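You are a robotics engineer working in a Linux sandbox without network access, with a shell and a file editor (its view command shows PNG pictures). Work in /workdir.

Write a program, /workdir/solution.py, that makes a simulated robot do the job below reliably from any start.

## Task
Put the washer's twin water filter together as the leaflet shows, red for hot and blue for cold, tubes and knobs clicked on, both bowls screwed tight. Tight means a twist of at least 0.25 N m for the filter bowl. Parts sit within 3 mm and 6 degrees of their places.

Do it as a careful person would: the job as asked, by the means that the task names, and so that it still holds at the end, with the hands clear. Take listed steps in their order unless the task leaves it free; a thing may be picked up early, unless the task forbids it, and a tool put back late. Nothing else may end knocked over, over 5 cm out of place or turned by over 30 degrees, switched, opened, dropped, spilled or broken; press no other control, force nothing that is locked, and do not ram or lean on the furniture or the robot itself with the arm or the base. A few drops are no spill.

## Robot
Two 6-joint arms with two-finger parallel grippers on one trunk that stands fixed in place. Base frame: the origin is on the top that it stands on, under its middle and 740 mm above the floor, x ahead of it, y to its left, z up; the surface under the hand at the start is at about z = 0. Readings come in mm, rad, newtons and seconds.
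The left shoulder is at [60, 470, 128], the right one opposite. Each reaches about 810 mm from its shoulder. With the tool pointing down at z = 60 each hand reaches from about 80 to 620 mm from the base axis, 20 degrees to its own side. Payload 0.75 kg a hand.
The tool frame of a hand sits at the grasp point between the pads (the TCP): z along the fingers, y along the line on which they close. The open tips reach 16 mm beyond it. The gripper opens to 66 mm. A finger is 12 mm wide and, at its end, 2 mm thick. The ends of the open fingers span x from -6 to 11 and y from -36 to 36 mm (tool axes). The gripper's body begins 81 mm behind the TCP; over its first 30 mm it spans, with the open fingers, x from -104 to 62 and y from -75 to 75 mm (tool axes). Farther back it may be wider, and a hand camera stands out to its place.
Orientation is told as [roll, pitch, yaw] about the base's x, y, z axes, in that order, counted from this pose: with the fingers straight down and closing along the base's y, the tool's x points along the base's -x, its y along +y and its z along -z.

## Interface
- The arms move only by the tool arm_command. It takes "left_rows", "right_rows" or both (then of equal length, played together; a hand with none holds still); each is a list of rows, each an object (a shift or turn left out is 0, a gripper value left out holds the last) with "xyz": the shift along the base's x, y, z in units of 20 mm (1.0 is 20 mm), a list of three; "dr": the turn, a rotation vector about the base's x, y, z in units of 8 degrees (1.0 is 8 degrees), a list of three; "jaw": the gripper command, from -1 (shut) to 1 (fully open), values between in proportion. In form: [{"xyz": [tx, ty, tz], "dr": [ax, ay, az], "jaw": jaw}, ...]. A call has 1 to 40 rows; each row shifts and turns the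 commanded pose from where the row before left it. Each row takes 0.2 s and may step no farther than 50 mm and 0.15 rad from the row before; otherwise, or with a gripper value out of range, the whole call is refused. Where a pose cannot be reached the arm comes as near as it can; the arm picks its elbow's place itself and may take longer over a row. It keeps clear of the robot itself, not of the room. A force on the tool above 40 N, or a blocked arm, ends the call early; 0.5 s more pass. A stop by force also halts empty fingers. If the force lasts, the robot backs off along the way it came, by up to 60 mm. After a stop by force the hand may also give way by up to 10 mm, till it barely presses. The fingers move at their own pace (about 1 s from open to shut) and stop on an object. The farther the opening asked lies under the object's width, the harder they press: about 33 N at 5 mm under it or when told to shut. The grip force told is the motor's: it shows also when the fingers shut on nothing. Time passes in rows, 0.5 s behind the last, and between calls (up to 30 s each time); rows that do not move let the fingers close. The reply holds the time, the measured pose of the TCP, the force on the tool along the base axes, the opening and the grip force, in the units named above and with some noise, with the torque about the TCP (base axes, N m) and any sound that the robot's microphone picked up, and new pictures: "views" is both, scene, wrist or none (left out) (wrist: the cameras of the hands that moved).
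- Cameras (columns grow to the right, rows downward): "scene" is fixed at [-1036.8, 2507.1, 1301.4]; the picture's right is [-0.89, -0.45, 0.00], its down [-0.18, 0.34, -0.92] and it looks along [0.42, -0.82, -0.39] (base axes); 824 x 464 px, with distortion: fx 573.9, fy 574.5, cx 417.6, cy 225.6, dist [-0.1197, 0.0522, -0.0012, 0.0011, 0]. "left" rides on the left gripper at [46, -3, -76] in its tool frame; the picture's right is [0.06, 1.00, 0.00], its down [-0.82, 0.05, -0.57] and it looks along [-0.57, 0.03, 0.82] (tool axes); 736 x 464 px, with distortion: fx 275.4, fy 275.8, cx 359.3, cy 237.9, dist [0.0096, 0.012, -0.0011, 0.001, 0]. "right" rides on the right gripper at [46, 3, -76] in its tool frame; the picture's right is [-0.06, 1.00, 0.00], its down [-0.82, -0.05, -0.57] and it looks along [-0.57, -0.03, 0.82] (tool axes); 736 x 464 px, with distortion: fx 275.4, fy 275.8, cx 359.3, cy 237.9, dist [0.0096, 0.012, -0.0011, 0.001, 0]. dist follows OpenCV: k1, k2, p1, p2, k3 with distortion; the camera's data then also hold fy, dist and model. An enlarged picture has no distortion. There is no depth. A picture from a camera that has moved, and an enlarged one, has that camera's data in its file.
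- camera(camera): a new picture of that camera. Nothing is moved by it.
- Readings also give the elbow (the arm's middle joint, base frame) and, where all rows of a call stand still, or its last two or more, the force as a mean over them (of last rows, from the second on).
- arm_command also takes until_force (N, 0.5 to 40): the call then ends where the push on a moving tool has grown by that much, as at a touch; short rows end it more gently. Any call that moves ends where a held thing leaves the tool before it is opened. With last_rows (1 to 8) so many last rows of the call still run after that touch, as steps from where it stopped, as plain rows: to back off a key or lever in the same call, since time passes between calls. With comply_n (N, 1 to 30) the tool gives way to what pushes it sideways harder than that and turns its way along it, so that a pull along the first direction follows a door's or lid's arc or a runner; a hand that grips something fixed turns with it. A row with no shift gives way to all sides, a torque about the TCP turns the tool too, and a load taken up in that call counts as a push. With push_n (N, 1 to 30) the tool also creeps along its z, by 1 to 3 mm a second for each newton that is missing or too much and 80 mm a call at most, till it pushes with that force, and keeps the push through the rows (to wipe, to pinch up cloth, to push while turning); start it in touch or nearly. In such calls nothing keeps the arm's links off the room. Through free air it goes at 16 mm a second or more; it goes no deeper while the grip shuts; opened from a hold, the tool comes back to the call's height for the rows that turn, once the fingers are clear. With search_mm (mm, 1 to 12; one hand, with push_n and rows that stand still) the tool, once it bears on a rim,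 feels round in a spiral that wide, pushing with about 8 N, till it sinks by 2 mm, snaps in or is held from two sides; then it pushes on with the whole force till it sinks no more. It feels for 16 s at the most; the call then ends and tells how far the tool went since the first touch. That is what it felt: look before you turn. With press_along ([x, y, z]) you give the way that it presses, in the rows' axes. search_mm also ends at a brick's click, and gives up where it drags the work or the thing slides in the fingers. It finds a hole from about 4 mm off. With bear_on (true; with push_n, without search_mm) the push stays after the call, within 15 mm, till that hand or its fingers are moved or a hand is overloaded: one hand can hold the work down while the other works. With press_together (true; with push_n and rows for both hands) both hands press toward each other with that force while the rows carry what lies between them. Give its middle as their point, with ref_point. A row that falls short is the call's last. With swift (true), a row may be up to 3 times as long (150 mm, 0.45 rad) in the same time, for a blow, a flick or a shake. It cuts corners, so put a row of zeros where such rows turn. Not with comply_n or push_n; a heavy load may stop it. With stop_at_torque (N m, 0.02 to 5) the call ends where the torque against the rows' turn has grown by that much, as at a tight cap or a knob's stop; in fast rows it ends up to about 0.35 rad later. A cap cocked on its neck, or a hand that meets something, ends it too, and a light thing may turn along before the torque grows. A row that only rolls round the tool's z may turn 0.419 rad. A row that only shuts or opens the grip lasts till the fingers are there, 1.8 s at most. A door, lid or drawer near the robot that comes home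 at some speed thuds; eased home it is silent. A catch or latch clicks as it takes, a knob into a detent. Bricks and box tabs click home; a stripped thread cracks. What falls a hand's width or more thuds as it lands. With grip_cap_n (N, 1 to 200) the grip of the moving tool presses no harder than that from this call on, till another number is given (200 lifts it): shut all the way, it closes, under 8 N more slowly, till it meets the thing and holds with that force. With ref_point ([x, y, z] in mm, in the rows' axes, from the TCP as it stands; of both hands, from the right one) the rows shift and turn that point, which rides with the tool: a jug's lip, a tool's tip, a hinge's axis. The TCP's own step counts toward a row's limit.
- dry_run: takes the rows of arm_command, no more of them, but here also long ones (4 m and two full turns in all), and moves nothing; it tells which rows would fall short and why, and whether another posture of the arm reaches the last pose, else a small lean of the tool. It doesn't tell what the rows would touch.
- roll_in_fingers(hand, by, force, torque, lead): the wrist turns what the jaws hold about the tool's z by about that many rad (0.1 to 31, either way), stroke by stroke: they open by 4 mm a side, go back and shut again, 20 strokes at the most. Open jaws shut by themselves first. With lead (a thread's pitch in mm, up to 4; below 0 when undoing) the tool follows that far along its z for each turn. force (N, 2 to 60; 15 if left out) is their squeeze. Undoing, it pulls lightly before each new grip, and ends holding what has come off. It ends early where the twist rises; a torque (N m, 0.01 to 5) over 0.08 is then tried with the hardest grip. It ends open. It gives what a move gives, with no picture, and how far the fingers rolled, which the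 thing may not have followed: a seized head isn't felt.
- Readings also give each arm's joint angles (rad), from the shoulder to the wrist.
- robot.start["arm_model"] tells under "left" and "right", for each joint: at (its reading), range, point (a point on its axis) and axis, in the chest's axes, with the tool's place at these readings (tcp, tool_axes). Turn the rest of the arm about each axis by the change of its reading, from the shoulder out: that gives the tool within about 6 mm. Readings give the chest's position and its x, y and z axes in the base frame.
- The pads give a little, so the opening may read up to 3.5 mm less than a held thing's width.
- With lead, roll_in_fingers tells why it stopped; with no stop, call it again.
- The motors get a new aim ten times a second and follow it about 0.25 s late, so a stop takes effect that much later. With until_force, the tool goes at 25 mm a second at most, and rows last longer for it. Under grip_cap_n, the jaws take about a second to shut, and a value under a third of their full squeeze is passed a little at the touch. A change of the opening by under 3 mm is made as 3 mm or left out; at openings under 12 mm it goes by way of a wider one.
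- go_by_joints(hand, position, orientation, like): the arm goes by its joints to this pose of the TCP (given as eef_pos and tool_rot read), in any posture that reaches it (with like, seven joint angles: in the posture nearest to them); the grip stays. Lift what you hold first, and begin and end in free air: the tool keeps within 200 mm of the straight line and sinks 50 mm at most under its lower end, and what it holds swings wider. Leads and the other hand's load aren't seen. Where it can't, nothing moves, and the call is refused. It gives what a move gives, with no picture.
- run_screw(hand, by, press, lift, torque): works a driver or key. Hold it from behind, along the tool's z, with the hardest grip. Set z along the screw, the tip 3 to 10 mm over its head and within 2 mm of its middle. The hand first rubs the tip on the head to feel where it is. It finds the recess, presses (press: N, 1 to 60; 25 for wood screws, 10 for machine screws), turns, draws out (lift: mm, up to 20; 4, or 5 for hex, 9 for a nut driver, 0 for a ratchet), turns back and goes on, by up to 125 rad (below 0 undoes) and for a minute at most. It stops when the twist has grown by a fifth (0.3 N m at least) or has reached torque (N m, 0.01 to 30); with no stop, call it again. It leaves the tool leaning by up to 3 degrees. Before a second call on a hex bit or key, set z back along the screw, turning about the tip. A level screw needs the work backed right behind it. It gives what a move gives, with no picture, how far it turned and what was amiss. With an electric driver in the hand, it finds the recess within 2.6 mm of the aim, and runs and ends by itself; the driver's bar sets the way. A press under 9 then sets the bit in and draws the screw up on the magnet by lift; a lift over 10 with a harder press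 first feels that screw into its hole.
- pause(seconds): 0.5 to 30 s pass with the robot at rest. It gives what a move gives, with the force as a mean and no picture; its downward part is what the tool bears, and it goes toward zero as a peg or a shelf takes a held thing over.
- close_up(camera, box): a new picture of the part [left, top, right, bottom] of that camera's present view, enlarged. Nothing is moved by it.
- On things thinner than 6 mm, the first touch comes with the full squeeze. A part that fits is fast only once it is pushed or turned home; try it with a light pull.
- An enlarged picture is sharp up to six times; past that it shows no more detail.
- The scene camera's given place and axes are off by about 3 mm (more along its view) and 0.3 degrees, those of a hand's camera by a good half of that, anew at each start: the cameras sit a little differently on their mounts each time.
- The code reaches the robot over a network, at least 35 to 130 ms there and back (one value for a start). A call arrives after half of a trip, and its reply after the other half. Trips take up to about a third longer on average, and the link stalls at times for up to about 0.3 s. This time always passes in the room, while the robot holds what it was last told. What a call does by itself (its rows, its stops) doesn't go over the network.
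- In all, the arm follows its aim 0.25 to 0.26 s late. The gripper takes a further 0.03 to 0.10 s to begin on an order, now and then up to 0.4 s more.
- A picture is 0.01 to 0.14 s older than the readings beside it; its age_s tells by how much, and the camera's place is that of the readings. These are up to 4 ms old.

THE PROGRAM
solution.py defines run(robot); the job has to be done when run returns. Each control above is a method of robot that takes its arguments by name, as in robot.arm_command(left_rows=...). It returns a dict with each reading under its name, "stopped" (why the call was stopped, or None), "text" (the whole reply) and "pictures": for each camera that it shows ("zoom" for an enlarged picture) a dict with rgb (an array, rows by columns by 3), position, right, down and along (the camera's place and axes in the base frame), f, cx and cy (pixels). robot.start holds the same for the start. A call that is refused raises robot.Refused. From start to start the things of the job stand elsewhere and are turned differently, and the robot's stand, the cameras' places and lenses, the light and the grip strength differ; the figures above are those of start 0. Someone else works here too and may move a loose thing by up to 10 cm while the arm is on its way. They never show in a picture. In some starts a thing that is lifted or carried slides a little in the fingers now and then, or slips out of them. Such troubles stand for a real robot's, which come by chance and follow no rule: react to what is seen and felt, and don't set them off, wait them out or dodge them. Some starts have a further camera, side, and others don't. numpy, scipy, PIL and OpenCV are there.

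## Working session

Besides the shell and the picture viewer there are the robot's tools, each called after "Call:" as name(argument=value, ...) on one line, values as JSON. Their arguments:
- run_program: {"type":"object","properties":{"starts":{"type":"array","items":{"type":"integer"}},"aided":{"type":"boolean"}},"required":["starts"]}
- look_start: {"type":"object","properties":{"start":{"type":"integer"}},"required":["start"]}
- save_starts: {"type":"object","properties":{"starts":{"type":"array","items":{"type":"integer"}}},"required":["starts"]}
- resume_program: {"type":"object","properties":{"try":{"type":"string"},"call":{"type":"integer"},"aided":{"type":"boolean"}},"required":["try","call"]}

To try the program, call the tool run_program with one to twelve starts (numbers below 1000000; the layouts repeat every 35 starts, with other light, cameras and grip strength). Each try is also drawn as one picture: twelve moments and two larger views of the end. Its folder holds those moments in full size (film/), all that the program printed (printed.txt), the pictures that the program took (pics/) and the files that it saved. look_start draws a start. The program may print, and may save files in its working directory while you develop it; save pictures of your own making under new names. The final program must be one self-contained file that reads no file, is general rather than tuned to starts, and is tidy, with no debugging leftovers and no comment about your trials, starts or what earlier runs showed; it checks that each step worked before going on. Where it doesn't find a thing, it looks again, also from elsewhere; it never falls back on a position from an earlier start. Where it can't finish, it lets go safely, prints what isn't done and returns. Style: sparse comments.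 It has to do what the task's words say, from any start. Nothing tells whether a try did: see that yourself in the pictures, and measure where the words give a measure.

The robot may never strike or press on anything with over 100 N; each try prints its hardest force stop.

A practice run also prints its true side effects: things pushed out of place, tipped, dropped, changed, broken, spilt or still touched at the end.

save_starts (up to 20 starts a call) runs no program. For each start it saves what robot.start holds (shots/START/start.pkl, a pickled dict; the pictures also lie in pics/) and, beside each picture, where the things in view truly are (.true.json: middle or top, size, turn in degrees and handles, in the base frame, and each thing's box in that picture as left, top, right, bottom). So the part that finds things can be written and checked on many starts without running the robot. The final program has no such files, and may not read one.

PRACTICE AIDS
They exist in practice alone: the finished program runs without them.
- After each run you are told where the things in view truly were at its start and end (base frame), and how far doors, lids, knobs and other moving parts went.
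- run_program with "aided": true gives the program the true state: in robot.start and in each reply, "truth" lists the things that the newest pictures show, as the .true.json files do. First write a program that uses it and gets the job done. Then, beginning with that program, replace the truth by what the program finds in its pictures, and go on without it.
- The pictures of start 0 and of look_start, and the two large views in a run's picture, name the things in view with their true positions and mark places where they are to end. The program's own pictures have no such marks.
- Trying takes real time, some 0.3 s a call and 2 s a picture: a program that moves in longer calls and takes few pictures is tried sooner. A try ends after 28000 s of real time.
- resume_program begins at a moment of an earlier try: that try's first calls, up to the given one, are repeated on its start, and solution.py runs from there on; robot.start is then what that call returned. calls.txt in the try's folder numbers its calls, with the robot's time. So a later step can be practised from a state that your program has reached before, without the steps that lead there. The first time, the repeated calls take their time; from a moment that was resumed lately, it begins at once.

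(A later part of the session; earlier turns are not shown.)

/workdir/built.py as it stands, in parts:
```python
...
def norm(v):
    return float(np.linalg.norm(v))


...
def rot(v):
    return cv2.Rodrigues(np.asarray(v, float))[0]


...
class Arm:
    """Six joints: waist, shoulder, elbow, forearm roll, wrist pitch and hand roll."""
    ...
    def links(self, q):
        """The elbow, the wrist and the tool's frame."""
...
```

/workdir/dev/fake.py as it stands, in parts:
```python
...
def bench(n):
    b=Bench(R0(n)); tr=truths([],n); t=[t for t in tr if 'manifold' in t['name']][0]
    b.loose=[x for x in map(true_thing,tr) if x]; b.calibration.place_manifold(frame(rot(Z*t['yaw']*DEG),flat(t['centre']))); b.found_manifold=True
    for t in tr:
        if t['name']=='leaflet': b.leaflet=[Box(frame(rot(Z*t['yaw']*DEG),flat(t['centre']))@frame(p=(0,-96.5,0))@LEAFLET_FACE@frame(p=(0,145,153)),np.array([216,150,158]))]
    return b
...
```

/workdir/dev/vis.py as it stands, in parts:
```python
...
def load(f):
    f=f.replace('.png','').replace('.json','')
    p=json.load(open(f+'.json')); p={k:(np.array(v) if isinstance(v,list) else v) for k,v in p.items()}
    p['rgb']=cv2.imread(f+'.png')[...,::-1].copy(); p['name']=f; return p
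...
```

```bash
cd /workdir && cat src/g_bench.py src/h_plan.py
```

```text
# Places to look from, high over the table: heading from the shoulder, reach, the tool's lean and roll.
VIEWS = [(-45, 240, 0, -45), (-60, 240, 0, 0), (-75, 400, 0, -45), (-60, 240, 0, 45), (-30, 240, 0, 45),
         (-15, 240, 0, -45), (15, 320, 15, -90)]
MORE_VIEWS = [(-90, 240, 0, 45), (-100, 300, 0, 0), (-60, 400, 15, 45), (-45, 440, 20, 0), (-25, 420, 20, -45),
              (-10, 400, 15, 45), (0, 200, -15, 0), (-45, 200, -15, 0), (10, 260, 0, -45)]
SEARCH_POINTS = [(x, side * y, 0) for x, y in ((130, 130), (420, 130), (200, 370), (450, 400), (270, 560), (-20, 220))
                 for side in (-1, 1)]


class Bench(World):
    """The table with the two hands that look at it and move over it."""

    def __init__(self, robot):
        super().__init__()
        self.hands = [Hand(robot, name, k, self.calibration) for k, name in enumerate(("left", "right"))]
        self.stand = TRUNK + [body for hand in self.hands for body in arm_base(hand.arm)]

    def other(self, hand):
        return self.hands[1 - hand.index]

    def other_arm(self, hand):
        return arm_links(self.other(hand).arm, self.other(hand).q)

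    @property
    def held(self):
        return [hand.load for hand in self.hands if hand.load]

    @property
    def holder(self):
        return next((hand for hand in self.hands if hand.load), None)

    @property
    def clicked(self):
        return any(hand.clicked for hand in self.hands)

    def listen(self):
        for hand in self.hands:
            hand.clicked = False

    def obstacles(self, without=None):
        things = [thing.solid for thing in self.parts(without)]
        return self.stand + WALLS + self.manifold_bodies() + self.leaflet + things

    def space(self, hand, without=None, opening=66):
        return Space(hand.arm, self.obstacles(without), opening)

    def travel(self, hand, goal):
        q, load = hand.arm.solve(goal, 0.05), hand.load
        space = Space(hand.arm, self.obstacles() + self.other_arm(hand), hand.opening, load and skin(load.solid))
        path = None if q is None else space.route(hand.q, q, 36 if load else 45)
        if path is None:
            raise Trouble("no free way")
        hand.follow(path)

    def park(self, hand):
        goal = frame(DOWN, hand.arm.shoulder + [240, 0, 170])
        if norm(hand.pose[:3, 3] - goal[:3, 3]) > 30:
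            self.travel(hand, goal)

    def look(self, hand):
        """A new view, with the hand calibrated on the manifold where that shows; also whether it does."""
        shot = hand.shoot()
        robot = self.stand + self.other_arm(hand) + ([moved(hand.pose, hand.load.solid)] if hand.load else [])
        seen = self.sight_manifold(hand, View(shot, hand.camera, robot))
        return View(shot, hand.camera, robot), seen

    def sight_manifold(self, hand, view):
        """Calibrates on the manifold. Where it is not as expected, it is sought in the whole picture."""
        def fit_at(pose):
            self.mfit = view.shot.align(manifold_outline, inv(view.camera) @ pose, spread(20, 20, 20, 4, 4, 4),
                                   (12, 9, 6, 4, 3, 2, 2), self.hiding(view), least=0.012)
            return self.mfit

        def observe(fit):
            return self.calibration.observe(hand.index, hand.camera_with, fit)

        if self.found_manifold:
            fit = fit_at(self.manifold)
            if fit.seen < 100 or (fit.support > 0.48 and observe(fit)):
                return fit.seen >= 100
        fitted, self.fitted = self.fitted, []
        fit = fit_at(search_manifold(view))
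        self.fitted = fitted
        if fit.support < 0.6 or fit.seen < 150:
            return False
        if not (self.found_manifold and observe(fit)):
            self.calibration.place_manifold(view.camera @ fit.pose)
            self.found_manifold = True
            return observe(fit)
        return True

    @staticmethod
    def lookouts(hand, views):
        side = np.sign(hand.arm.shoulder[1])
        for heading, reach, lean, roll in views:
            T = frame(rot(-Y * lean * DEG) @ rot(Z * side * roll * DEG) @ DOWN, (reach, 0, 300))
            yield frame(rot(Z * side * heading * DEG), flat(hand.arm.shoulder)) @ T

    def lookouts_over(self, hand, point):
        """Poses that show the table round a point from different sides."""
        reach, space = point - hand.arm.shoulder, self.space(hand)
        for side, lean, roll in ((30, 0, -70), (0, 0, -70), (0, 25, 0), (0, 0, 70), (-30, 0, 70)):
            turns = [rot(Z * np.arctan2(reach[1], reach[0])) @ rot([side * DEG, -(lean + more) * DEG, 0])
                     @ rot(Z * roll * DEG) @ DOWN for more in (0, 15, -15, 30, -30, 45)]
            poses = [backed(frame(R, flat(point) + 30 * R[:, 0]), 230) for R in turns]
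            yield from [T for T in poses if space.along([T]) > 25][:1]

    def tour(self, hand, poses):
        """The views from those of the poses that the hand gets to."""
        self.park(self.other(hand))
        taken = []
        for T in poses:
            with contextlib.suppress(Trouble):
                self.travel(hand, T)
                taken.append((hand.angles, self.look(hand)[0]))
        return taken

    def survey(self, views):
        tours = [(hand, self.tour(hand, self.lookouts(hand, views))) for hand in self.hands]
        views = [view._replace(camera=hand.arm.pose(angles + self.calibration.lasting(hand.index)) @ hand.mount)
                 for hand, taken in tours for angles, view in taken]
        self.leaflet = self.leaflet or search_leaflet(views)
        if self.found_manifold:
            self.update(views, self.held)

    def searches(self, point):
        """Looks round a point, then farther and farther afield, pausing after each look."""
        yield self.look_over(point)
        yield self.survey(VIEWS)
        for other in sorted(np.array(SEARCH_POINTS), key=lambda other: norm(other - point)):
            yield self.look_over(other)
        yield self.survey(MORE_VIEWS)

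    def look_over(self, point):
        hand = min(self.hands, key=lambda hand: norm(point - hand.arm.shoulder) - 1000 * bool(hand.load))
        self.update([view for _, view in self.tour(hand, self.lookouts_over(hand, point))], self.held, point)


# `grip` is the tool's pose in the part's frame, `place` the part's pose on the table or, if `final`, on the manifold.
Plan = namedtuple("Plan", "cost hand thing grip place final")
SPINS = [frame(rot(Z * a)) for a in np.arange(24) * 15 * DEG]


def strain(arm, T, slack):
    """What speaks against a tool pose: a leaning tool, joints near their limits, a stretched arm."""
    q = arm.solve(T, slack) if T[2, 2] < -0.45 and abs(T[2, 1]) < 0.52 else None
    if q is None:
        return np.inf
    margin = np.minimum(q - arm.LOW, arm.HIGH - q)
    cramp = 30 * np.maximum(0.3 - margin, 0).sum() + 80 * max(0.9 - q[2], 0)
    return 12 * angle(T[:3, 2], -Z) ** 2 + 25 * abs(T[2, 1]) + abs(q[5]) + cramp


def easiest(space, options, poses_of, least, ample=22, slack=0.0, sequel=lambda choice: 0):
    """The cost and the choice among options (extra cost, tool pose, choice) that leave the least room or more."""
    best = np.inf, None
    ranked = [(extra + strain(space.arm, T, slack), T, choice) for extra, T, choice in options]
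    for cost, T, choice in sorted(ranked, key=lambda option: option[0]):
        if cost >= best[0]:
            break
        room = space.along(poses_of(T), slack)
        cost += max(ample - room, 0) ** 2 / 12
        if room > least and cost < best[0]:
            best = min(best, (cost + sequel(choice), choice), key=lambda pair: pair[0])
    return best


def approach(T):
    return [T, backed(T, 35), backed(T, 75), shifted(T, 45 * Z)]


def levelling(pose):
    """The turn about a part's axis that makes its y level."""
    return frame(rot(Z * np.arctan2(pose[2, 1], pose[2, 0])))


def rested(kind, R):
    """The pose of a part that touches the table in that attitude, with its middle over the origin."""
    pose = frame(R, -R[:, 2] * kind.length / 2)
    return shifted(pose, -Z * skin(Thing(kind, None, pose).solid)[:, 2].min())


class Planner:
    """Chooses a hand and a grip that bring a part to its seat, or else to a handier place on the table."""

    def __init__(self, bench):
        self.bench, self.tried = bench, []

    def staleness(self, hand, T):
        """A cost on tool poses like those in which the hand has failed to pick a part or has set it down."""
        return 60 * sum(steps(T, other, 40, 0.45) < 1 for by, other in self.tried if by is hand)

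    @staticmethod
    def ways_to_hold(kind, tilts=range(-180, 180, 15), shares=(0.5, 0.68)):
        """Tool poses in the part's frame, all but for a turn about its axis."""
        for tilt in tilts:
            sideways = 30 < abs(tilt) < 150
            if kind is SEAL:
                pinches = [(0, side * SEAL_WALL, kind.grip - abs(tilt) / 30) for side in (-1, 1) if abs(tilt) <= 30]
            elif kind is KNOB:
                pinches = [(0, 0, np.interp(abs(tilt), (90, 135), (kind.grip, 8)))]
            elif sideways:
                pinches = [(0, 0, share * kind.length) for share in shares]
            else:
                pinches = [(0, 0, kind.grip if abs(tilt) < 90 else max(kind.length - kind.grip, 12))]
            for pinch in pinches:
                between_pads = PINCH * [kind is not BOWL, 1, 1.35 if sideways and kind is TUBE else 1]
                yield frame(rot(Y * tilt * DEG) @ DOWN, pinch) @ frame(p=-between_pads)

    def grips(self, hand, thing, opening, shares):
        """For each way to hold the thing that the hand can take: the cost and the grip."""
        space, found = self.bench.space(hand, thing, opening), []
        for hold in self.ways_to_hold(thing.kind, shares=shares):
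            grips = [levelling(thing.pose) @ spin @ hold for spin in SPINS]
            options = [(self.staleness(hand, T), T, grip) for grip in grips if (T := thing.pose @ grip)[2, 2] < -0.65]
            cost, grip = easiest(space, options, approach, 3)
            if grip is not None:
                found.append((cost, grip))
        return sorted(found, key=lambda option: option[0])

    def at_seat(self, hand, kind, colour, grip, without=None):
        """The cost and the part's pose on the manifold, turned the best way, for fitting it with that grip."""
        # A bowl has room to pass over the tube off centre, nearer to the arm.
        low, high = 62 if kind is SEAL else kind.seat + 8, kind.entry + (-12 if kind is BOWL else 10)
        entry = shifted(self.bench.manifold, Z * (high - kind.seat))
        # A seal goes on with the side away from the fingers lowest.
        hook = frame(rot(np.cross(unit(flat(apply(grip, PINCH))), Z) * 12 * DEG * (kind is SEAL)))
        outside = unit([SIDES[colour] * (2 if kind is KNOB else 1), -1, 0])
        options = [(-8 * (seat @ grip)[:3, 0] @ outside, entry @ seat @ grip, seat)
                   for seat in (seat_of(kind, colour) @ spin @ hook for spin in SPINS)]
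        space, slack = self.bench.space(hand, without), 0.1 if hand.load else 0
        return easiest(space, options, lambda T: [T, shifted(T, Z * (low - high))], 2, 14, slack)

    def at_spot(self, hand, thing, grip, place):
        """The same for setting the part down on the table in that pose, or turned about the vertical."""
        spot = frame(p=apply(place, Z * thing.kind.length / 2))
        poses, space = [spot @ spin @ inv(spot) @ place for spin in SPINS], self.bench.space(hand, thing)
        options = [(self.staleness(hand, pose @ grip), pose @ grip, pose) for pose in poses]
        return easiest(space, options, approach, 5, sequel=functools.partial(self.righting, space, thing.kind))

    def righting(self, space, kind, pose):
        """The cost of taking a part up from that pose with a grip that can stand it on its foot."""
        if pose[2, 2] > 0.5:
            return 0
        holds = self.ways_to_hold(kind, [45] if kind is KNOB else [45, -60])
        tools = [pose @ levelling(pose) @ spin @ hold for hold in holds for spin in SPINS[::12]]
        return min(easiest(space, [(0, T, None) for T in tools], approach, 5)[0], 60)

    def spots(self, thing, hands):
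        """Free places on the table within easy reach of these hands, the best first."""
        points = grid(np.arange(20.0, 500, 20), np.arange(-400.0, 401, 20), [12.0])
        room = np.min([distances(points, obstacle) for obstacle in self.bench.obstacles(thing)], 0) - thing.kind.radius
        cost = np.maximum(80 - room, 0) ** 2 / 60 + np.where(room < 16, np.inf, 0)
        cost += np.linalg.norm(points - thing.centre, axis=1) / 40
        for hand in hands:
            reach = np.linalg.norm((points - hand.arm.shoulder)[:, :2], axis=1)
            cost += (np.maximum(reach - 450, 0) / 18) ** 2 + (np.maximum(300 - reach, 0) / 18) ** 2
        chosen = []
        for k in np.argsort(cost)[:400]:
            if cost[k] < np.inf and all(norm(flat(points[k]) - other) > 35 for _, other in chosen):
                chosen.append((cost[k], flat(points[k])))
        return chosen[:6]

    def fetch(self, thing, colour):
        """The best plan for a loose thing, or None."""
        for opening, shares in ((66, (0.5, 0.68)), (thing.kind.gape, (0.5, 0.68, 0.3, 0.82))):
            grips = {hand: self.grips(hand, thing, opening, shares) for hand in self.bench.hands}
            if plan := self.plan(thing, colour, grips, 35, []):
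                return plan
        return None

    def push(self, thing):
        """For a part with no room round it: a hand, where its shut fingers begin, and a shift that frees it."""
        obstacles, surface = self.bench.obstacles(thing), skin(thing.solid)
        surface = surface[surface[:, 2] > thing.centre[2] - 1]
        attitudes = [rot(Z * a * DEG) @ rot(Y * lean * DEG) @ DOWN for a, lean in grid(range(0, 360, 30), (0, 25, -25))]
        starts, best = [], (np.inf, None)
        for way, rise in itertools.product([spin[:3, 0] for spin in SPINS[::2]], (0, 0.65 * thing.kind.radius)):
            room = np.array([np.min([distances(surface + far * way, o) for o in obstacles], 0)
                             for far in (0, 8, 16, 30, 50)])
            overlap = np.maximum(-room, 0).sum(1)
            line = thing.centre + max(rise, 7 - thing.centre[2]) * Z - np.outer(np.arange(90), way)
            behind = np.argmax(distances(line, thing.solid) > 6)
            cost = rise + max(40 - room[-1].min(), 0) + 3 * (overlap.max() - overlap[0])
            starts.append((cost, line[behind], 56 * way))
        for hand in self.bench.hands:
            space, clear = self.bench.space(hand, None, 0), self.bench.space(hand, thing, 0)
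            options = [(cost + self.staleness(hand, T), T, (hand, T, shift)) for cost, tips, shift in starts
                       for T in (frame(R, tips) @ frame(p=-TIPS) for R in attitudes)]
            found = easiest(space, options, approach, 0, 8,
                            sequel=lambda push: 0 if clear.along([shifted(*push[1:])]) > 0 else np.inf)
            best = min(best, found, key=lambda pair: pair[0])
        return best[1]

    def carry(self, hand, colour, direct):
        """The best plan for what a hand holds. At worst it is set down as it hangs in the fingers."""
        load = hand.load
        hanging = rested(load.kind, DOWN @ load.pose[:3, :3])
        thing = Thing(load.kind, load.colour, hand.pose @ load.pose)
        plan = self.plan(thing, colour, {hand: [(0, inv(load.pose))]}, 120 * direct, [(400, hanging)])
        if plan is None:
            raise Trouble(f"no room for the {load}")
        return plan

    def fitting(self, thing, colour, grips):
        """The best plan that fits a thing with one of these grips."""
        plans = [Plan(np.inf, *[None] * 5)]
        for hand in grips:
            for cost, grip in grips[hand]:
                tilt = angle(grip[:3, 2], -Z) / DEG
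                if tilt < thing.kind.lean + 7:
                    more, place = self.at_seat(hand, thing.kind, colour, grip, thing)
                    plans.append(Plan(cost + max(tilt, tilt ** 2 / 30) + more, hand, thing, grip, place, True))
        return min(plans, key=lambda plan: plan.cost)

    def ideal(self, thing, colour):
        """The best plan if the thing could be held in any way."""
        holds = [(0, hold) for hold in self.ways_to_hold(thing.kind)]
        return self.fitting(thing, colour, dict.fromkeys(self.bench.hands, holds))

    def plan(self, thing, colour, grips, fair, more_stances):
        """Fits the thing at once if that costs less than `fair`, and not at all if that is 0; else weighs up."""
        best = self.fitting(thing, colour, grips if fair else {})
        if best.cost < fair:
            return best
        kind, ideal = thing.kind, self.ideal(thing, colour)
        lying = [(30 + tilt, rested(kind, rot(Y * tilt * DEG))) for tilt in {SEAL: (), KNOB: (90, 100)}.get(kind, [90])]
        for (extra, stance), hand in itertools.product([(45, frame())] + lying + more_stances, grips):
            extra += min(ideal.cost, 200)
            spots = self.spots(thing, {hand, ideal.hand or hand}) if extra < best.cost else []
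            for (cost, grip), (far, spot) in itertools.product(grips[hand], spots):
                if cost + far + extra < best.cost:
                    more, place = self.at_spot(hand, thing, grip, shifted(self.rolled(stance, grip), spot))
                    plan = Plan(cost + far + extra + more, hand, thing, grip, place, False)
                    best = min(best, plan, key=lambda p: p.cost)
        return best if best.hand else None

    @staticmethod
    def rolled(stance, grip):
        """The stance, turned about the part's axis so that the fingers close level and come from above."""
        level = frame(rot(Z * np.arctan2(grip[0, 1], grip[1, 1])))
        return min((stance @ spin @ level for spin in SPINS[::12]), key=lambda pose: (pose @ grip)[2, 2])
```

```bash
cd /workdir && cat src/f_world.py src/c_parts.py
```

```text
STEPS = [(kind, colour) for kind in (SEAL, TUBE, CARTRIDGE, BOWL, KNOB) for colour in SIDES]


def seat_of(kind, colour):
    return frame(p=(SIDES[colour] * (VALVE if kind is KNOB else HEAD), 0, kind.seat))


def part_for(kind, colour):
    return kind, colour if kind in (CARTRIDGE, KNOB) else None


class World:
    """What stands on the table, and how it is found in views."""

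    def __init__(self):
        self.calibration, self.found_manifold = Calibration(), False
        self.loose, self.fitted, self.leaflet, self.emptied = [], [], [], []

    @property
    def manifold(self):
        return self.calibration.manifold()

    def manifold_bodies(self):
        stems = [Solid(s * VALVE * X, Z, 4, STEM_TOP) for s in (-1, 1)]
        bodies = [moved(self.manifold, solid) for solid in BRASS_SOLIDS + stems]
        return bodies + [Box(self.manifold @ frame(p=5 * Z), np.array([160, 60, 5]))] if self.found_manifold else []

    def labels(self):
        return [Box(self.manifold @ frame(p=(s * 90, -46, 10)), np.array([63, 15, 1])) for s in (-1, 1)]

    def parts(self, without=None):
        """All parts and blocks but one, given as a loose thing or as a step."""
        fitted = [Thing(*step, self.manifold @ seat_of(*step)) for step in self.fitted if step != without]
        return fitted + [thing for thing in self.loose if thing is not without]

    def hiding(self, view, thing=None):
        """What may hide a thing, or else the manifold, in the camera's frame."""
        solids = view.robot + [other.solid for other in self.parts(thing) if other.kind not in (BLOCK, SEAL)]
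        solids += self.manifold_bodies() if thing else []
        return [moved(inv(view.camera), solid) for solid in solids if isinstance(solid, Solid)]

    def take_away(self, thing):
        self.loose.remove(thing)
        self.emptied.append(thing.block)

    def missing(self, held):
        """Kind and colour of each thing that should be on the table and has not been found there."""
        wanted = [part_for(*step) for step in STEPS if step not in self.fitted] + [(BLOCK, None)] * 2
        for thing in self.loose + held:
            wanted.remove(part_for(thing.kind, thing.colour))
        return wanted

    def match(self, view, thing, poses, play):
        """Fits a resting thing near one of these poses: its pose, the support, and the share of it in view."""
        guess = Thing(thing.kind, None, poses[0])
        prior = guess.leeway(guess.centre, play, play, 0.7, 0.5, 0.5, 8)
        solids = self.hiding(view, thing)
        solids += [moved(inv(view.camera), thing.block.solid._replace(radius=26))] if thing.block else []
        fit = view.shot.lock(thing.outline, [inv(view.camera) @ pose for pose in poses], prior, solids, thing.contrast)
        pose = view.camera @ fit.pose
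        rests = abs(pose[2, 3] - guess.pose[2, 3]) < 16 and abs(angle(pose[:3, 2], Z) - angle(guess.axis, Z)) < 0.2
        return pose, fit.support * rests, fit.seen / (len(thing.outline(inv(fit.pose)[:3, 3]).points) + 1)

    def shown(self, view, thing):
        """The share of a thing that a view should show."""
        points = apply(inv(view.camera), skin(thing.solid))
        return np.mean(view.shot.shows(points) & ~blocked(np.zeros(3), points, self.hiding(view, thing)))

    def best_views(self, views, thing):
        rated = [(self.shown(view, thing), norm(view.camera[:3, 3] - thing.centre), view) for view in views]
        far = 220 if thing.fallen and thing.kind is TUBE else 700
        rated = sorted([r for r in rated if r[0] > 0.6 and r[1] < far], key=lambda r: r[1] / r[0] ** 2)
        return [view for _, _, view in rated[:3]]

    def sight(self, view, thing):
        """Measures a loose thing from near by; False if it is not seen there."""
        thing = thing.block or thing
        tilt, tries = (5, 8000) if thing.fallen else (1.5, 2000)
        prior, solids = thing.leeway(thing.centre, 4, 4, 3, tilt, tilt, 4), self.hiding(view, thing)
        fit = view.shot.lock(thing.outline, [inv(view.camera) @ thing.pose], prior, solids, thing.contrast, tries)
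        self.fit = fit
        if fit.support > 0.4:
            thing.move(view.camera @ fit.pose)
        return fit.support > 0.4

    def confirm(self, views, thing):
        """Measures a thing in the best views of it and gives their support, NaN if no view should show it."""
        fits = [self.match(view, thing, [thing.pose], 7) for view in self.best_views(views, thing)]
        good = [pose for pose, support, _ in fits if support > 0.55]
        if good and not thing.block:
            thing.move(good[0])
        return np.median([support for _, support, _ in fits]) if fits else np.nan

    def explain(self, views, view, material, ray, wanted):
        """The wanted thing that accounts best for a patch, with its merit."""
        best, colour = (0.5, None), material if material in PAINTS else None
        for kind, mark in MARKS[material]:
            for tilt, trust in TILTS[kind].items() if (kind, colour) in wanted else ():
                poses = list(stances(kind, mark, tilt, view.camera[:3, 3], ray))
                thing = Thing(kind, colour, poses[0], fallen=trust != 1)
                if trust < best[0] or any(distances(thing.centre[None], box) < 0 for box in self.leaflet):
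                    continue
                thing.pose, support, share = self.match(view, thing, poses, 9)
                if support * min(share + 0.4, 1) > 0.5:
                    best = max(best, (trust * self.confirm(views, thing), thing), key=lambda pair: pair[0])
                LOG.append((material, 0, kind.name, tilt, support, best[0], thing.centre))
        return best

    def candidates(self, views, material, wanted):
        """Things that account for the patches of a material, each with its merit."""
        known = [thing.solid for thing in self.parts()] + self.labels()
        known += [] if material in PAINTS else self.leaflet
        known += self.manifold_bodies() if material in ("wood", "grey") else []
        seeds, found = [(*patch, view) for view in views for patch in patches(view, material, known)], []
        for distance, ray, view in sorted(seeds, key=lambda seed: seed[0]):
            eye = view.camera[:3, 3]
            explained = [thing.solid._replace(radius=thing.kind.radius + 8) for _, thing in found]
            if not blocked(eye, np.array([eye + 2 * distance * ray]), explained)[0]:
                found += [pair for pair in [self.explain(views, view, material, ray, wanted)] if pair[1]]
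        return found

    def hunt(self, views, kind, colour, point):
        """Things that a fallen part may be, in any pose round a point, each with its merit."""
        known = [thing.solid for thing in self.parts() if thing.kind is kind or thing.kind not in (BLOCK, SEAL)]
        known, found = known + self.leaflet + (self.labels() if colour else []), []
        for score, pose in sweep(evidence_in(views, kind, colour, known), kind, point):
            if kind is TUBE:
                ways = pose, flipped(pose, 47.5)
                pose = max(ways, key=lambda T: 2 * T[2, 2] + sum(plain_end(view, T) for view in views))
            thing = Thing(kind, colour, pose, fallen=True)
            if kind is not TUBE and score > 0.25:
                for view in self.best_views(views, thing)[::-1]:
                    self.sight(view, thing)
                support = self.confirm(views, thing)
                score = max(support, (support + score) / 2)
            if kind in (SEAL, CARTRIDGE) and thing.axis[2] < 0:
                thing.pose = flipped(thing.pose, kind.length / 2)
            found += [(score, thing)] if score > (0.48 if kind is TUBE else 0.55) else []
        return sorted(found, key=lambda pair: -pair[0])[:1]

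    def adopt(self, found, held):
        for merit, thing in sorted(found, key=lambda pair: -pair[0]):
            thing.merit = merit
            alone = all(norm(thing.centre - other.centre) > 20 for other in self.parts())
            if alone and (thing.kind, thing.colour) in self.missing(held):
                self.loose.append(thing)
            else: LOG.append(('extra', 0, thing.kind.name, 0, merit, 0, thing.centre))

    def update(self, views, held, point=None):
        """Measures the known things anew and looks for missing ones, round a point also for fallen ones.

        One view alone does not rule a thing out.
        """
        supports = {thing: self.confirm(views, thing) for thing in self.loose if not thing.block}
        doubted = [thing for thing in self.loose if supports[thing.block or thing] < 0.4]
        LOG.extend(('confirm', 0, t.kind.name, 0, s, 0, t.centre) for t, s in supports.items())
        self.loose = [thing for thing in self.loose if thing not in doubted]
        for material, marks in MARKS.items():
            if material == "red" and point is not None:
                for kind, colour in [part for part in self.missing(held) if part[0] in SIGNS]:
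                    self.adopt(self.hunt(views, kind, colour, point), held)
            if (KNOB, material) in self.missing(held):
                knob = Thing(KNOB, material, self.manifold @ seat_of(KNOB, material), fallen=True)
                self.adopt([pair for pair in [(self.confirm(views, knob), knob)] if pair[0] > 0.6], held)
            wanted = self.missing(held)
            if any((kind, material if material in PAINTS else None) in wanted for kind, _ in marks):
                self.adopt(self.candidates(views, material, wanted), held)
            if material == "wood" and (TUBE, None) in wanted:
                tubes = [Thing(TUBE, None, None, thing) for thing in self.loose
                         if thing.kind is BLOCK and thing not in self.emptied]
                rated = [(self.confirm(views, tube), tube) for tube in tubes]
                LOG.extend(('intube', 0, 'tube', 0, s, 0, t.centre) for s, t in rated)
                self.adopt([pair for pair in rated if pair[0] > 0.3], held)
        if len(views) == 1:
            self.adopt([(0, thing) for thing in doubted if not thing.block], held)
            self.adopt([(0, thing) for thing in doubted if thing.block in self.loose], held)
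LOG=[]


# Each part stands on its own origin, z up as it sits in the filter. It is pinched from above at the height `grip`
# with the force `squeeze`, from an opening of `gape` at least, and fitted with the hand leaning `lean` degrees at
# most. It meets what it goes over at the height `entry` and ends at `seat`.
Kind = namedtuple("Kind", "name radius length grip squeeze gape lean entry seat")
SEAL = Kind("seal", 28.8, 9.0, 11.5, 20, 20, 15, 66.0, 40.5)
TUBE = Kind("tube", 8.0, 84.0, 50.0, 200, 26, 45, 56.5, 40.5)
CARTRIDGE = Kind("cartridge", 19.0, 68.0, 56.0, 15, 48, 15, 126.0, 40.5)
BOWL = Kind("bowl", 28.5, 91.0, 72.0, 200, 66, 0, 126.0, 48.5)
KNOB = Kind("knob", 18.0, 21.0, 15.0, 200, 46, 45, 59.0, 46.0)
BLOCK = Kind("block", 35.0, 22.0, *[None] * 6)
PAINTS = {"red": RED, "blue": BLUE}
SEAL_WALL, BORE = 26.6, 8.9


def profile_of(kind, colour):
    own = PAINTS.get(colour, BLACK)
    if kind is SEAL:
        ring = [(24.4, 1), (25.4, 0), (27.8, 0), (28.8, 1), (28.8, 8), (27.8, 9), (25.4, 9), (24.4, 8)]
        return [(r, z, RUBBER) for r, z in ring + ring[:2]]
    if kind is TUBE:
        return [(0, 0, STEEL), (8, 0, STEEL), (8, 78, STEEL), (5, 84, STEEL), (0, 84, None)]
    if kind is CARTRIDGE:
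        return [(0, 0, own), (18.8, 0, own), (18.8, 7, None), (18.8, 61, own), (18.8, 67.7, own), (BORE, 67.7, None),
                (BORE, 50, None)]
    if kind is BOWL:
        return [(24, 0, own), (28.7, 0, own), (28.7, 14.3, own), (27.7, 14.3, CLEAR), (27.7, 79.3, CLEAR),
                (25.8, 88.7, CLEAR), (22.4, 91, CLEAR), (0, 91, None)]
    return [(4, 0, own), (8, 0, own), (8, 7.5, own), (17.9, 7.5, own), (17.9, 19, own), (15.9, 21, own), (0, 21, None)]


def dot_outline(eye):
    """The rims of the tube's black dots; from near by they tell more than its shiny wall."""
    row, column, a = grid(np.arange(8), np.arange(8), np.arange(6) * np.pi / 3).T
    around = (column + row / 2) * np.pi / 4
    normal = np.c_[np.cos(around), np.sin(around), 0 * a]
    side, middle = np.cross(Z, normal), 7.9 * normal + np.outer(23 + 7 * row, Z)
    outward = np.cos(a)[:, None] * side + np.outer(np.sin(a), Z)
    outline = Outline(middle + 1.5 * outward, np.cross(normal, outward), outward, np.tile(BLACK, (len(a), 1)))
    return subset(outline, (unit(eye - middle) * normal).sum(1) > 0.45 * np.sin(angle(eye - 46 * Z, Z)))


def bore_outline(eye):
    """The lower rim of a cartridge's dark bore, where it shows through the upper one."""
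    rim = lathe([(BORE, 5, BLACK), (BORE, 0, BLACK), (19, 0, None)], eye, 1.5)
    crossing = rim.points + (eye - rim.points) * CARTRIDGE.length / max(eye[2], 1)
    return subset(rim, (np.hypot(*crossing[:, :2].T) < BORE - 0.5) & (rim.points[:, 2] == 0))


class Thing:
    """A part or a block. A tube that stands in a block goes where that goes."""

    def __init__(self, kind, colour, pose, block=None, fallen=False):
        self.kind, self.colour, self.own_pose, self.block, self.fallen = kind, colour, pose, block, fallen

    def __str__(self):
        return f"{self.colour or ''} {self.kind.name}".strip()

    @property
    def pose(self):
        return self.block.pose if self.block else self.own_pose

    @pose.setter
    def pose(self, pose):
        self.own_pose, self.block = pose, None

    @property
    def centre(self):
        return apply(self.pose, Z * self.kind.length / 2)

    @property
    def axis(self):
        return self.pose[:3, 2]

    @property
    def solid(self):
        return Solid(self.pose[:3, 3], self.axis, self.kind.radius, self.kind.length)

    @property
    def contrast(self):
        """The least step in its feature that counts as an edge. A ring may have fallen on the dark plate."""
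        return 0.012 if self.fallen and self.kind is SEAL else 0.02

    def outline(self, eye):
        if self.kind is BLOCK:
            return box_outline(Box(frame(p=11 * Z), np.array([26, 26, 11])), eye, BRASS)
        if self.kind is TUBE and norm(eye - 46 * Z) < (220 if self.fallen and norm(eye[:2]) > 80 else 150):
            return dot_outline(eye)
        outline = lathe(profile_of(self.kind, self.colour), eye, 2.0)
        if self.kind is CARTRIDGE:
            return join([outline, bore_outline(eye)])
        if self.kind is KNOB and eye[2] < -0.3 * norm(eye):
            outline = join([outline, lathe([(4, 6, None), (4, 0, PAINTS[self.colour]), (8, 0, None)], eye, 0.5)])
        core = {BOWL: [Solid(Z, Z, 26, 84)], KNOB: [Solid(8 * Z, Z, 17, 10)]}.get(self.kind, [])
        return subset(outline, ~blocked(eye, outline.points, core))

    def move(self, pose):
        """Takes on a pose; a round part keeps its turn about its own axis."""
        turn = pose[:3, :3] if self.kind is BLOCK else turn_onto(self.axis, pose[:3, 2]) @ self.pose[:3, :3]
        self.pose = frame(turn, pose[:3, 3])

    def leeway(self, point, *sigmas):
        """A prior on the pose, from shifts along and turns about the outer axes through a point."""
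        cover = np.linalg.inv(about(inv(self.pose) @ frame(p=point), spread(*sigmas)))
        cover[5, 5] += (20 * DEG if self.kind is TUBE else 0) ** 2
        return np.linalg.inv(cover)
```

```bash
cd /workdir/dev && cat fake.py | head -80; cat x_head.py x_aid.py all.py | head -220; ls ../runs | tail -20
```

```text
from vis import *
import vis,time
class R0:
    def __init__(s,n): s.start=pickle.load(open(f'/workdir/shots/{n}/start.pkl','rb'))
def bench(n):
    b=Bench(R0(n)); tr=truths([],n); t=[t for t in tr if 'manifold' in t['name']][0]
    b.loose=[x for x in map(true_thing,tr) if x]; b.calibration.place_manifold(frame(rot(Z*t['yaw']*DEG),flat(t['centre']))); b.found_manifold=True
    for t in tr:
        if t['name']=='leaflet': b.leaflet=[Box(frame(rot(Z*t['yaw']*DEG),flat(t['centre']))@frame(p=(0,-96.5,0))@LEAFLET_FACE@frame(p=(0,145,153)),np.array([216,150,158]))]
    return b
if __name__=='__main__':
  for n in map(int,sys.argv[1:]):
    b=bench(n); P=Planner(b); t0=time.time(); o=[]
    for k,c in STEPS:
            s=k.name[0]+':'
            for it in range(4):
                ts=[t for t in b.loose if t.kind is k and t.colour in(None,c)]
                if not ts: s+='?'; break
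                seat=(b.manifold@seat_of(k,c))[:3,3]; oth=(b.manifold@seat_of(k,'blue'))[:3,3]
                th=min(ts,key=lambda t:norm(t.centre-seat)-norm(t.centre-oth)); p=P.fetch(th,c)
                if p is None: s+='NONE'; break
                q=p.final and p.hand.arm.solve(shifted(b.manifold,Z*(k.entry+10-k.seat))@p.place@p.grip); s+='' if q is False or q[2]>.9 else '[%.2f]'%q[2]; s+='%s%d%s(%d)'%(p.hand.name[0].upper(),round(angle(p.grip[:3,2],-Z)/DEG),'' if p.final else '>' if p.place[2,2]>.9 else '_',p.cost)
                if p.final: b.loose.remove(th); break
                th.pose=p.place
            b.fitted.append((k,c)); o.append(s)
    print(n,' '.join(o),'%.0fs'%(time.time()-t0),flush=True)


import pickle,sys
np.set_printoptions(precision=2,suppress=True,linewidth=220)
class Log:
    def __init__(s,robot):
        s.r=robot; s.log=[]; s.start=robot.start; s.Refused=robot.Refused; s.truth={}; s.add('start',{},robot.start); s.last=robot.start
    def add(s,n,a,r):
        d={k:v for k,v in r.items() if k!='pictures'}
        d['pictures']={c:{k:v for k,v in p.items() if k!='rgb'} for c,p in r.get('pictures',{}).items()}
        s.log.append((n,a,d))
    def save(s): pickle.dump(s.log,open('log.pkl','wb'))
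    def __getattr__(s,n):
        def f(**a):
            r=getattr(s.r,n)(**a); s.add(n,a,r)
            if 'left_eef_pos' in r: s.last=r
            return r
        return f
def upright(p,yaw=0,pitch=0): return frame(rot(Z*yaw*DEG)@rot(Y*pitch*DEG)@DOWN,p)
KINDS={'seal':SEAL,'tube':TUBE,'cartridge':CARTRIDGE,'bowl':BOWL,'knob':KNOB,'block':BLOCK}
def true_thing(t):
    k=KINDS.get(t['name'].split()[-1]); c=t['name'].split()[0]
    if k is None: return None
    R=rot(Z*t['yaw']*DEG)@rot(X*t['tilt']*DEG)
    return Thing(k,c if c in PAINTS else None,frame(R,np.array(t['centre'])-R[:,2]*k.length/2-Z*(.5 if k in(SEAL,KNOB) else 0)))
def all_truth(start):
    T={}
    for f in sorted(__import__('glob').glob(f'/workdir/shots/{start%35}/pics/*.true.json')):
        for t in __import__('json').load(open(f))['things']: T[t['name'],tuple(t['centre'])]=t
    return list(T.values())
def aided_setup(b): pass
import builtins
TR=None
def P(*a):
    if TR: builtins.print(*a,file=TR,flush=True)
def no(h=None): return '#%d'%(len(RB.log)-1)
def extra(r): return [l for l in r['text'].split('\n') if l and not l.startswith(('left','right','chest','clock','truth','stops so'))]
def say(h,tag,r=None):
    r=r or RB.last; n=h.name
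    P(tag,no(),'t%.0f'%r['clock'],'F',r[n+'_force'],'Tz',r[n+'_wrist_torque'][2],'w',r[n+'_grip_width'],r[n+'_grasp_force'],extra(r) or '')
def truth_of(name,near):
    ts=[t for t in RB.last.get('truth') or [] if t['name'].endswith(name)]
    return min(ts,key=lambda t:norm(np.array(t['centre'])-near)) if ts else None
def tru(name,near):
    t=truth_of(name,near); return '' if t is None else 'T%s/%d'%(np.array(t['centre'],int),t['tilt'])
def rel(name,near):
    """true centre relative to the true manifold"""
    t=truth_of(name,near); m=truth_of('manifold',near)
    if t is None or m is None: return ''
    return 'R%s/%d'%(apply(inv(frame(rot(Z*m['yaw']*DEG),flat(m['centre']))),t['centre']).round(1),t['tilt'])
def trace(cls,name,after=None,before=None):
    f=getattr(cls,name); static=isinstance(cls.__dict__.get(name),staticmethod)
    def g(s,*a,**k):
        if before: before(s,*a)
        try: r=f(*a,**k) if static else f(s,*a,**k)
        except Trouble as e:
            if not getattr(e,'told',0): e.told=1; P('!!',name,no(),e); STAT.append('!'+str(e)[:70]+no())
            raise
        except Exception as e:
            if not getattr(e,'told',0): e.told=1; P('!!CRASH',name,no(),__import__('traceback').format_exc()); STAT.append('!CRASH '+str(e)[:70]+no())
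            raise
        if after: after(s,r,*a)
        return r
    setattr(cls,name,g)
STAT=[]; LASTLOOK=['']
def _insp(s,r):
    if r[1]>3: STAT.append('high%.0f'%min(r[1],99))
    k,c=s.step; near=apply(s.bench.manifold,seat_of(k,c)[:3,3]+Z*k.length/2); x=rel(k.name,near)
    P(' inspect',no(),k.name,'%.2f/%d'%(s.bench.fit.support,s.bench.fit.seen),'high %.1f'%r[1],x)
def _mark(t): return lambda s,*a:(P(' '+t,no()),STAT.append('+'+t))
def _hunt(w,r,views,kind,*a): P(' hunt',no(),kind.name,len(views),[('%.2f'%s,t.centre.round(),int(angle(t.axis,Z)/DEG),tru(kind.name,t.centre)) for s,t in r])
def _upd(w,r,views,held,*a):
    P(' update',no(),len(views),' '.join('%s%s:%.2f'%(l[0][0],l[2][:2],l[4]) for l in LOG if l[0] in('confirm','intube','extra') and l[4]==l[4]),'missing',[k.name for k,c in w.missing(held)]); LOG.clear()
def _roll(h,r,by,*a):
    if by>0: P('  roll',no(),'%.2f q6 %.2f Tz %.2f F'%(by,h.q[5],h.torque[2]),h.force,'z %.1f'%h.pose[2,3],(r['stopped'] or '')[:40],[l for l in extra(r) if 'heard' in l] or '')
def _take(h,r,*a):
    if 'heard' in r['text']: P('  SOUND',no(),[l for l in extra(r) if 'heard' in l])
def install_traces():
    trace(Bench,'sight',lambda b,r,v,th:th in b.loose and P(' sight',no(),th,'%.2f/%d'%(b.fit.support,b.fit.seen),th.centre,tru(th.kind.name,th.centre)))
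    trace(Hand,'sight_load',lambda h,r,shot,*a:None if a else P(' load',no(),'%.2f/%d'%(h.lfit.support,h.lfit.seen),h.load.centre,h.load.axis,'w',h.opening))
    trace(Handling,'foot',lambda s,r,h,seat:P('  foot',no(),r,'l %.2f m %.2f/%d chi %.0f'%(h.lfit.support,s.bench.mfit.support,s.bench.mfit.seen,h.calibration.chi),apply(inv(s.bench.manifold)@h.pose,h.load.centre).round(1),rel(h.load.kind.name,apply(h.pose,h.load.centre))))
    trace(Hand,'press',lambda h,r,*a:(say(h,'  press %s z%.1f'%(a[0],h.pose[2,3]),r),a[0]==8 and STAT.append('+search')))
    trace(Hand,'roll',_roll); trace(Hand,'take',_take); trace(Hand,'follow'); trace(Hand,'line'); trace(Bench,'travel')
    trace(World,'update',_upd); trace(World,'hunt',_hunt); trace(Finish,'inspect',_insp); trace(Finish,'check')
    for n in('take_up','push_home','unscrew'): trace(Finish,n,before=_mark(n))
    trace(Handling,'steer',lambda s,r,h,seat,*a:h.load.kind is SEAL and P('  steer',no(),a[0],((h.pose@h.load.pose)[:3,3]-flat(apply(s.bench.manifold,seat[:3,3]))).round(1),'F',h.force))
    trace(Handling,'push_clear',before=_mark('push_clear')); trace(Job,'take_over',before=_mark('take_over')); trace(Job,'fetch'); trace(Handling,'let_go',lambda s,r,h,*a:r.kind is SEAL and (P('  letgo',no(),LASTLOOK[0]),s.bench.look(h),P('  after',LASTLOOK[0])))
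    trace(Bench,'look',lambda b,r,h:LASTLOOK.__setitem__(0,rel('seal',h.pose[:3,3])))
    trace(Job,'prepare'); trace(Handling,'lower'); trace(Planner,'carry'); trace(Hand,'command')
    trace(Handling,'pick',before=lambda s,h,th,g:P('PICK',no(),th,h.name,th.centre.round(),'tilt %.0f'%(angle(th.axis,Z)/DEG),'grip %.0f'%(angle(g[:3,2],-Z)/DEG)))
    trace(Handling,'set_down',before=lambda s,h,p:P('SET',no(),p[:3,3].round(),'%.1f'%p[2,2]))
    trace(Job,'attempt',before=lambda s,k,c:(P('==',k.name,c,no(),'t%.0f'%RB.last['clock']),checkpoint(s.bench),STAT.append(k.name[0])))
    trace(Job,'recover',before=lambda s:P('RECOVER',no()))
RESUME=None
def run(robot):
    global RB,TR
    rb=RB=Log(robot); TR=open('trace.txt','w'); install_traces()
    if RESUME:
        s0=pickle.load(open('/workdir/shots/1/start.pkl','rb')); rb.start=dict(robot.start); rb.start['pictures']=s0['pictures']
        L=pickle.load(open(RESUME.rsplit('/',1)[0]+'/log.pkl','rb'))[0][2]; rb.start.setdefault('arm_model',L['arm_model']); rb.start['chest position']=L['chest position']
    job=Job(rb); b=job.bench
    if RESUME: restore(b,RESUME)
    try: go(job)
    except Trouble as e: print('TROUBLE',e)
    except Exception: P(__import__('traceback').format_exc()); print(__import__('traceback').format_exc()[-400:])
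    finally:
        checkpoint(b); rb.save(); pickle.dump(REC,open('rec.pkl','wb')); print('fitted',len(b.fitted),'%dMB'%(__import__('resource').getrusage(0).ru_maxrss/1e3),' '.join(STAT))

REC=[]
def _wrap_shots():
    os_=Hand.shoot
    def shoot(h):
        s=os_(h); L=RB.log; s.rec=dict(hand=h.name,call=len(L)-1,k=sum(h.name in r['pictures'] for _,_,r in L[bool(RESUME):])-1,args=(h.tone*h.gain,h.mount,h.opening),angles=h.angles,camera=h.camera,tool=h.pose,manifold=h.calibration.manifold(),truth=RB.last.get('truth'),fits=[],load=None if h.load is None else (h.load.kind.name,h.load.colour,h.load.pose)); REC.append(s.rec); return s
    Hand.shoot=shoot
    for name in('lock','align'):
        def mk(f,name=name):
            def g(s,outline_of,pose,prior,*a,**k):
                top=not getattr(s,'busy',0); s.busy=1
                r=f(s,outline_of,pose,prior,*a,**k)
                if top:
                    s.busy=0; th=getattr(outline_of,'__self__',None)
                    if hasattr(s,'rec'): s.rec['fits'].append(dict(how=name,what=(th.kind.name,th.colour) if isinstance(th,Thing) else outline_of.__name__,start=pose[0] if name=='lock' else pose,prior=prior,pose=r.pose,support=r.support,seen=r.seen,solids=[tuple(x) for x in (a[0] if name=='lock' and a else a[1] if len(a)>1 else ())]))
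                return r
            return g
        setattr(Shot,name,mk(getattr(Shot,name)))
if '__file__' in globals() and __file__.endswith('solution.py'): _wrap_shots()

def checkpoint(b): open('ck%d.pkl'%(len(RB.log)-1),'wb').write(pickle.dumps(_plain(b)))
def _plain(b):
    th=lambda t:None if t is None else (t.kind.name,t.colour,t.pose,b.loose.index(t.block) if t.block else None)
    return dict(state=b.calibration.state,cover=b.calibration.cover,loose=[th(t) for t in b.loose],fitted=[(k.name,c) for k,c in b.fitted],leaflet=[tuple(x) for x in b.leaflet],
      hands=[dict(tone=h.tone,way=h.way,lead=h.lead,mount=h.mount,load=th(h.load)) for h in b.hands])
def restore(b,f):
    d=pickle.load(open(f,'rb')); th=lambda t:None if t is None else Thing(KINDS[t[0]],t[1],t[2])
    b.calibration.state,b.calibration.cover=d['state'],d['cover']; b.loose=[th(t) for t in d['loose']]; b.fitted=[(KINDS[k],c) for k,c in d['fitted']]; b.leaflet=[Box(*x) for x in d['leaflet']]; b.found_manifold=True
    for t,x in zip(b.loose,d['loose']):
        if x[3] is not None: t.block=b.loose[x[3]]
    for h,x in zip(b.hands,d['hands']): h.tone,h.way,h.lead,h.mount,h.load=x['tone'],x['way'],x['lead'],x['mount'],th(x['load'])
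def go(job): job.work()
040_start225
040_start231
040_start237
040_start243
041_start250
041_start256
041_start262
041_start268
041_start274
041_start277
041_start281
041_start289
042_start301
042_start305
042_start307
042_start312
042_start317
042_start323
042_start331
042_start338
```

View /workdir/start0/pics/000_scene.png

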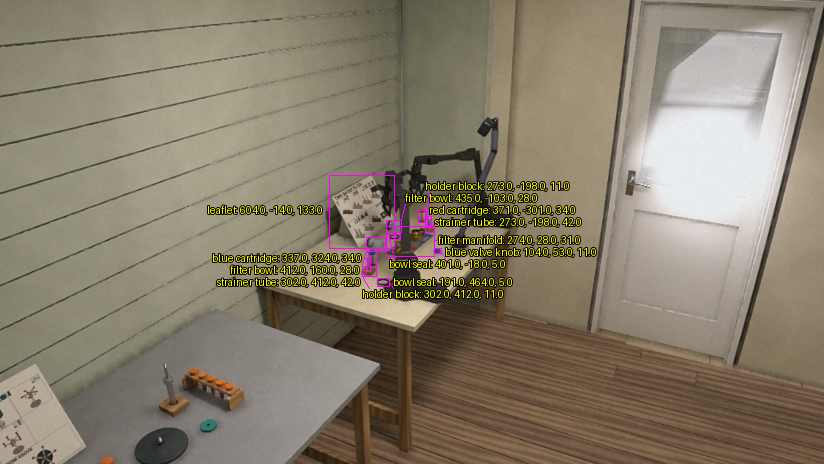

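```bash
cd /workdir/dev && ./r <<'E'
from fake import *
b=bench(0); a=b.hands[1].arm
print(a.shoulder,a.upper,a.fore,a.hand,a.crook)
def corner(a,q): return a.shoulder+rot(Z*q[0])@[np.sin(q[1]),0,np.cos(q[1])]*a.upper*np.cos(a.crook)
print(corner(a,[0.81,-0.63,2.16]))
import glob
# per run: the farthest the corner/elbow went outwards and whether blocked
for d in sorted(glob.glob('/workdir/runs/0[34]*/log.pkl')):
    L=pickle.load(open(d,'rb'))
    if 'arm_model' not in L[0][2]: continue
    out=[]
    for k,name in enumerate(('left','right')):
        arm=Arm(L[0][2]['arm_model'][name],np.array(L[0][2]['chest position']))
        best=(0,); 
        for i,(n,ar,r) in enumerate(L):
            if name+'_joint angles' not in r: continue
            q=np.array(r[name+'_joint angles'])[[0,1,3,4,5,6]]*arm.signs
            c=corner(arm,q); e=arm.links(q)[0]
            m=max(abs(c[1]),abs(e[1]))
            if m>best[0]: best=(round(m),i,c.round(),e.round(),'STOP' if r.get('stopped') else '',round(norm(r[name+'_force'])))
        out.append(best)
    if max(o[0] for o in out)>585: print(d.split('/')[-2],[o for o in out if o[0]>585],[k for k,o in enumerate(out) if o[0]>585])
E
```

```text
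[  60.  -469.9  127.8] 305.8518105226778 299.9946832862209 199.72904145366547 0.1961326586286655
[ -61.86 -597.91  370.2 ]
030_start111 [(592, 357, array([-57., 592., 376.]), array([-23., 556., 409.]), '', 4)] [0]
030_start127 [(587, 112, array([-27., 587., 391.]), array([  4., 545., 420.]), '', 5), (611, 39, array([  54., -611.,  393.]), array([  56., -559.,  421.]), '', 5)] [0, 1]
030_start134 [(591, 78, array([ -3., 591., 395.]), array([ 22., 544., 422.]), '', 4)] [0]
030_start135 [(623, 359, array([ 72., 623., 386.]), array([ 68., 572., 417.]), '', 4)] [0]
032_start127 [(590, 142, array([-27., 590., 389.]), array([  3., 548., 418.]), '', 4), (611, 39, array([  54., -611.,  393.]), array([  56., -559.,  421.]), '', 5)] [0, 1]
033_start145 [(639, 241, array([-10., 639., 366.]), array([  8., 595., 402.]), '', 3)] [0]
033_start150 [(589, 504, array([  45., -589.,  403.]), array([  52., -535.,  427.]), '', 5)] [1]
033_start151 [(600, 39, array([ 63., 600., 399.]), array([ 62., 546., 424.]), '', 3), (616, 564, array([   5., -616.,  384.]), array([  23., -568.,  415.]), '', 5)] [0, 1]
035_start161 [(615, 106, array([  3., 615., 384.]), array([ 21., 568., 415.]), '', 4)] [0]
038_start14 [(647, 176, array([-20., 647., 356.]), array([ -1., 606., 395.]), '', 3)] [0]
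038_start3 [(611, 198, array([-48., 611., 369.]), array([-19., 573., 405.]), '', 4)] [0]
038_start5 [(633, 153, array([-14., 633., 369.]), array([  6., 590., 404.]), '', 3)] [0]
039_start105 [(619, 203, array([  10., -619.,  384.]), array([  26., -571.,  415.]), '', 4)] [1]
039_start144 [(624, 414, array([-135.,  624.,  297.]), array([-109.,  603.,  346.]), '', 3)] [0]
039_start161 [(612, 109, array([  2., 612., 386.]), array([ 22., 564., 417.]), '', 4)] [0]
039_start172 [(721, 123, array([-43., 721., 256.]), array([-34., 698., 310.]), '', 3)] [0]
039_start186 [(602, 39, array([ 60., 602., 398.]), array([ 60., 548., 424.]), '', 4), (615, 530, array([   5., -615.,  385.]), array([  23., -567.,  416.]), '', 4)] [0, 1]
039_start199 [(597, 40, array([ 21., 597., 397.]), array([ 36., 546., 423.]), '', 5)] [0]
039_start93 [(721, 55, array([-11., 721., 276.]), array([ -3., 693., 328.]), '', 3)] [0]
040_start201 [(675, 299, array([ 22., 675., 344.]), array([ 30., 633., 385.]), '', 4)] [0]
040_start213 [(686, 449, array([-39., 686., 311.]), array([-24., 653., 358.]), '', 4), (683, 505, array([ -49., -683.,  310.]), array([ -32., -650.,  358.]), '', 4)] [0, 1]
040_start219 [(631, 656, array([-97., 631., 326.]), array([-70., 603., 371.]), '', 5)] [0]
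040_start225 [(712, 643, array([102., 712., 301.]), array([ 96., 678., 349.]), '', 3), (682, 932, array([ -48., -682.,  311.]), array([ -31., -649.,  359.]), '', 3)] [0, 1]
040_start231 [(609, 135, array([ -2., 609., 387.]), array([ 19., 562., 417.]), '', 2)] [0]
040_start237 [(688, 875, array([-38., 688., 309.]), array([-24., 655., 357.]), '', 3), (700, 1118, array([  56., -700.,  320.]), array([  57., -662.,  366.]), '', 3)] [0, 1]
040_start243 [(592, 125, array([ 28., 592., 400.]), array([ 41., 540., 425.]), '', 3), (652, 54, array([ -79., -652.,  322.]), array([ -56., -621.,  367.]), '', 4)] [0, 1]
041_start250 [(618, 294, array([  70., -618.,  388.]), array([  66., -567.,  418.]), '', 3)] [1]
041_start256 [(604, 39, array([ 61., 604., 397.]), array([ 61., 551., 423.]), '', 4), (608, 863, array([   5., -608.,  389.]), array([  24., -560.,  418.]), '', 4)] [0, 1]
041_start262 [(604, 154, array([-10., 604., 387.]), array([ 14., 558., 417.]), '', 5)] [0]
041_start268 [(603, 206, array([-163.,  603.,  278.]), array([-137.,  588.,  330.]), '', 3)] [0]
041_start274 [(633, 469, array([-18., 633., 368.]), array([  3., 590., 404.]), '', 4), (632, 182, array([ -18., -632.,  368.]), array([   2., -589.,  404.]), '', 4)] [0, 1]
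041_start277 [(639, 735, array([ 13., 639., 372.]), array([ 26., 592., 407.]), '', 5), (587, 431, array([ -45., -587.,  384.]), array([ -11., -550.,  415.]), '', 4)] [0, 1]
041_start281 [(597, 546, array([-50., 597., 377.]), array([-18., 560., 410.]), '', 3), (624, 274, array([  66., -624.,  386.]), array([  64., -573.,  416.]), '', 5)] [0, 1]
041_start289 [(604, 700, array([-67., 604., 365.]), array([-35., 569., 401.]), '', 3), (594, 340, array([  21., -594.,  398.]), array([  37., -543.,  424.]), '', 5)] [0, 1]
042_start301 [(610, 100, array([  4., 610., 388.]), array([ 23., 562., 417.]), '', 4)] [0]
042_start307 [(619, 283, array([ -14., -619.,  377.]), array([   8., -575.,  411.]), '', 4)] [1]
042_start312 [(597, 53, array([ -62., -597.,  371.]), array([ -29., -562.,  406.]), 'STOP', 3)] [1]
042_start317 [(627, 61, array([-18., 627., 371.]), array([  3., 584., 406.]), '', 4)] [0]
```

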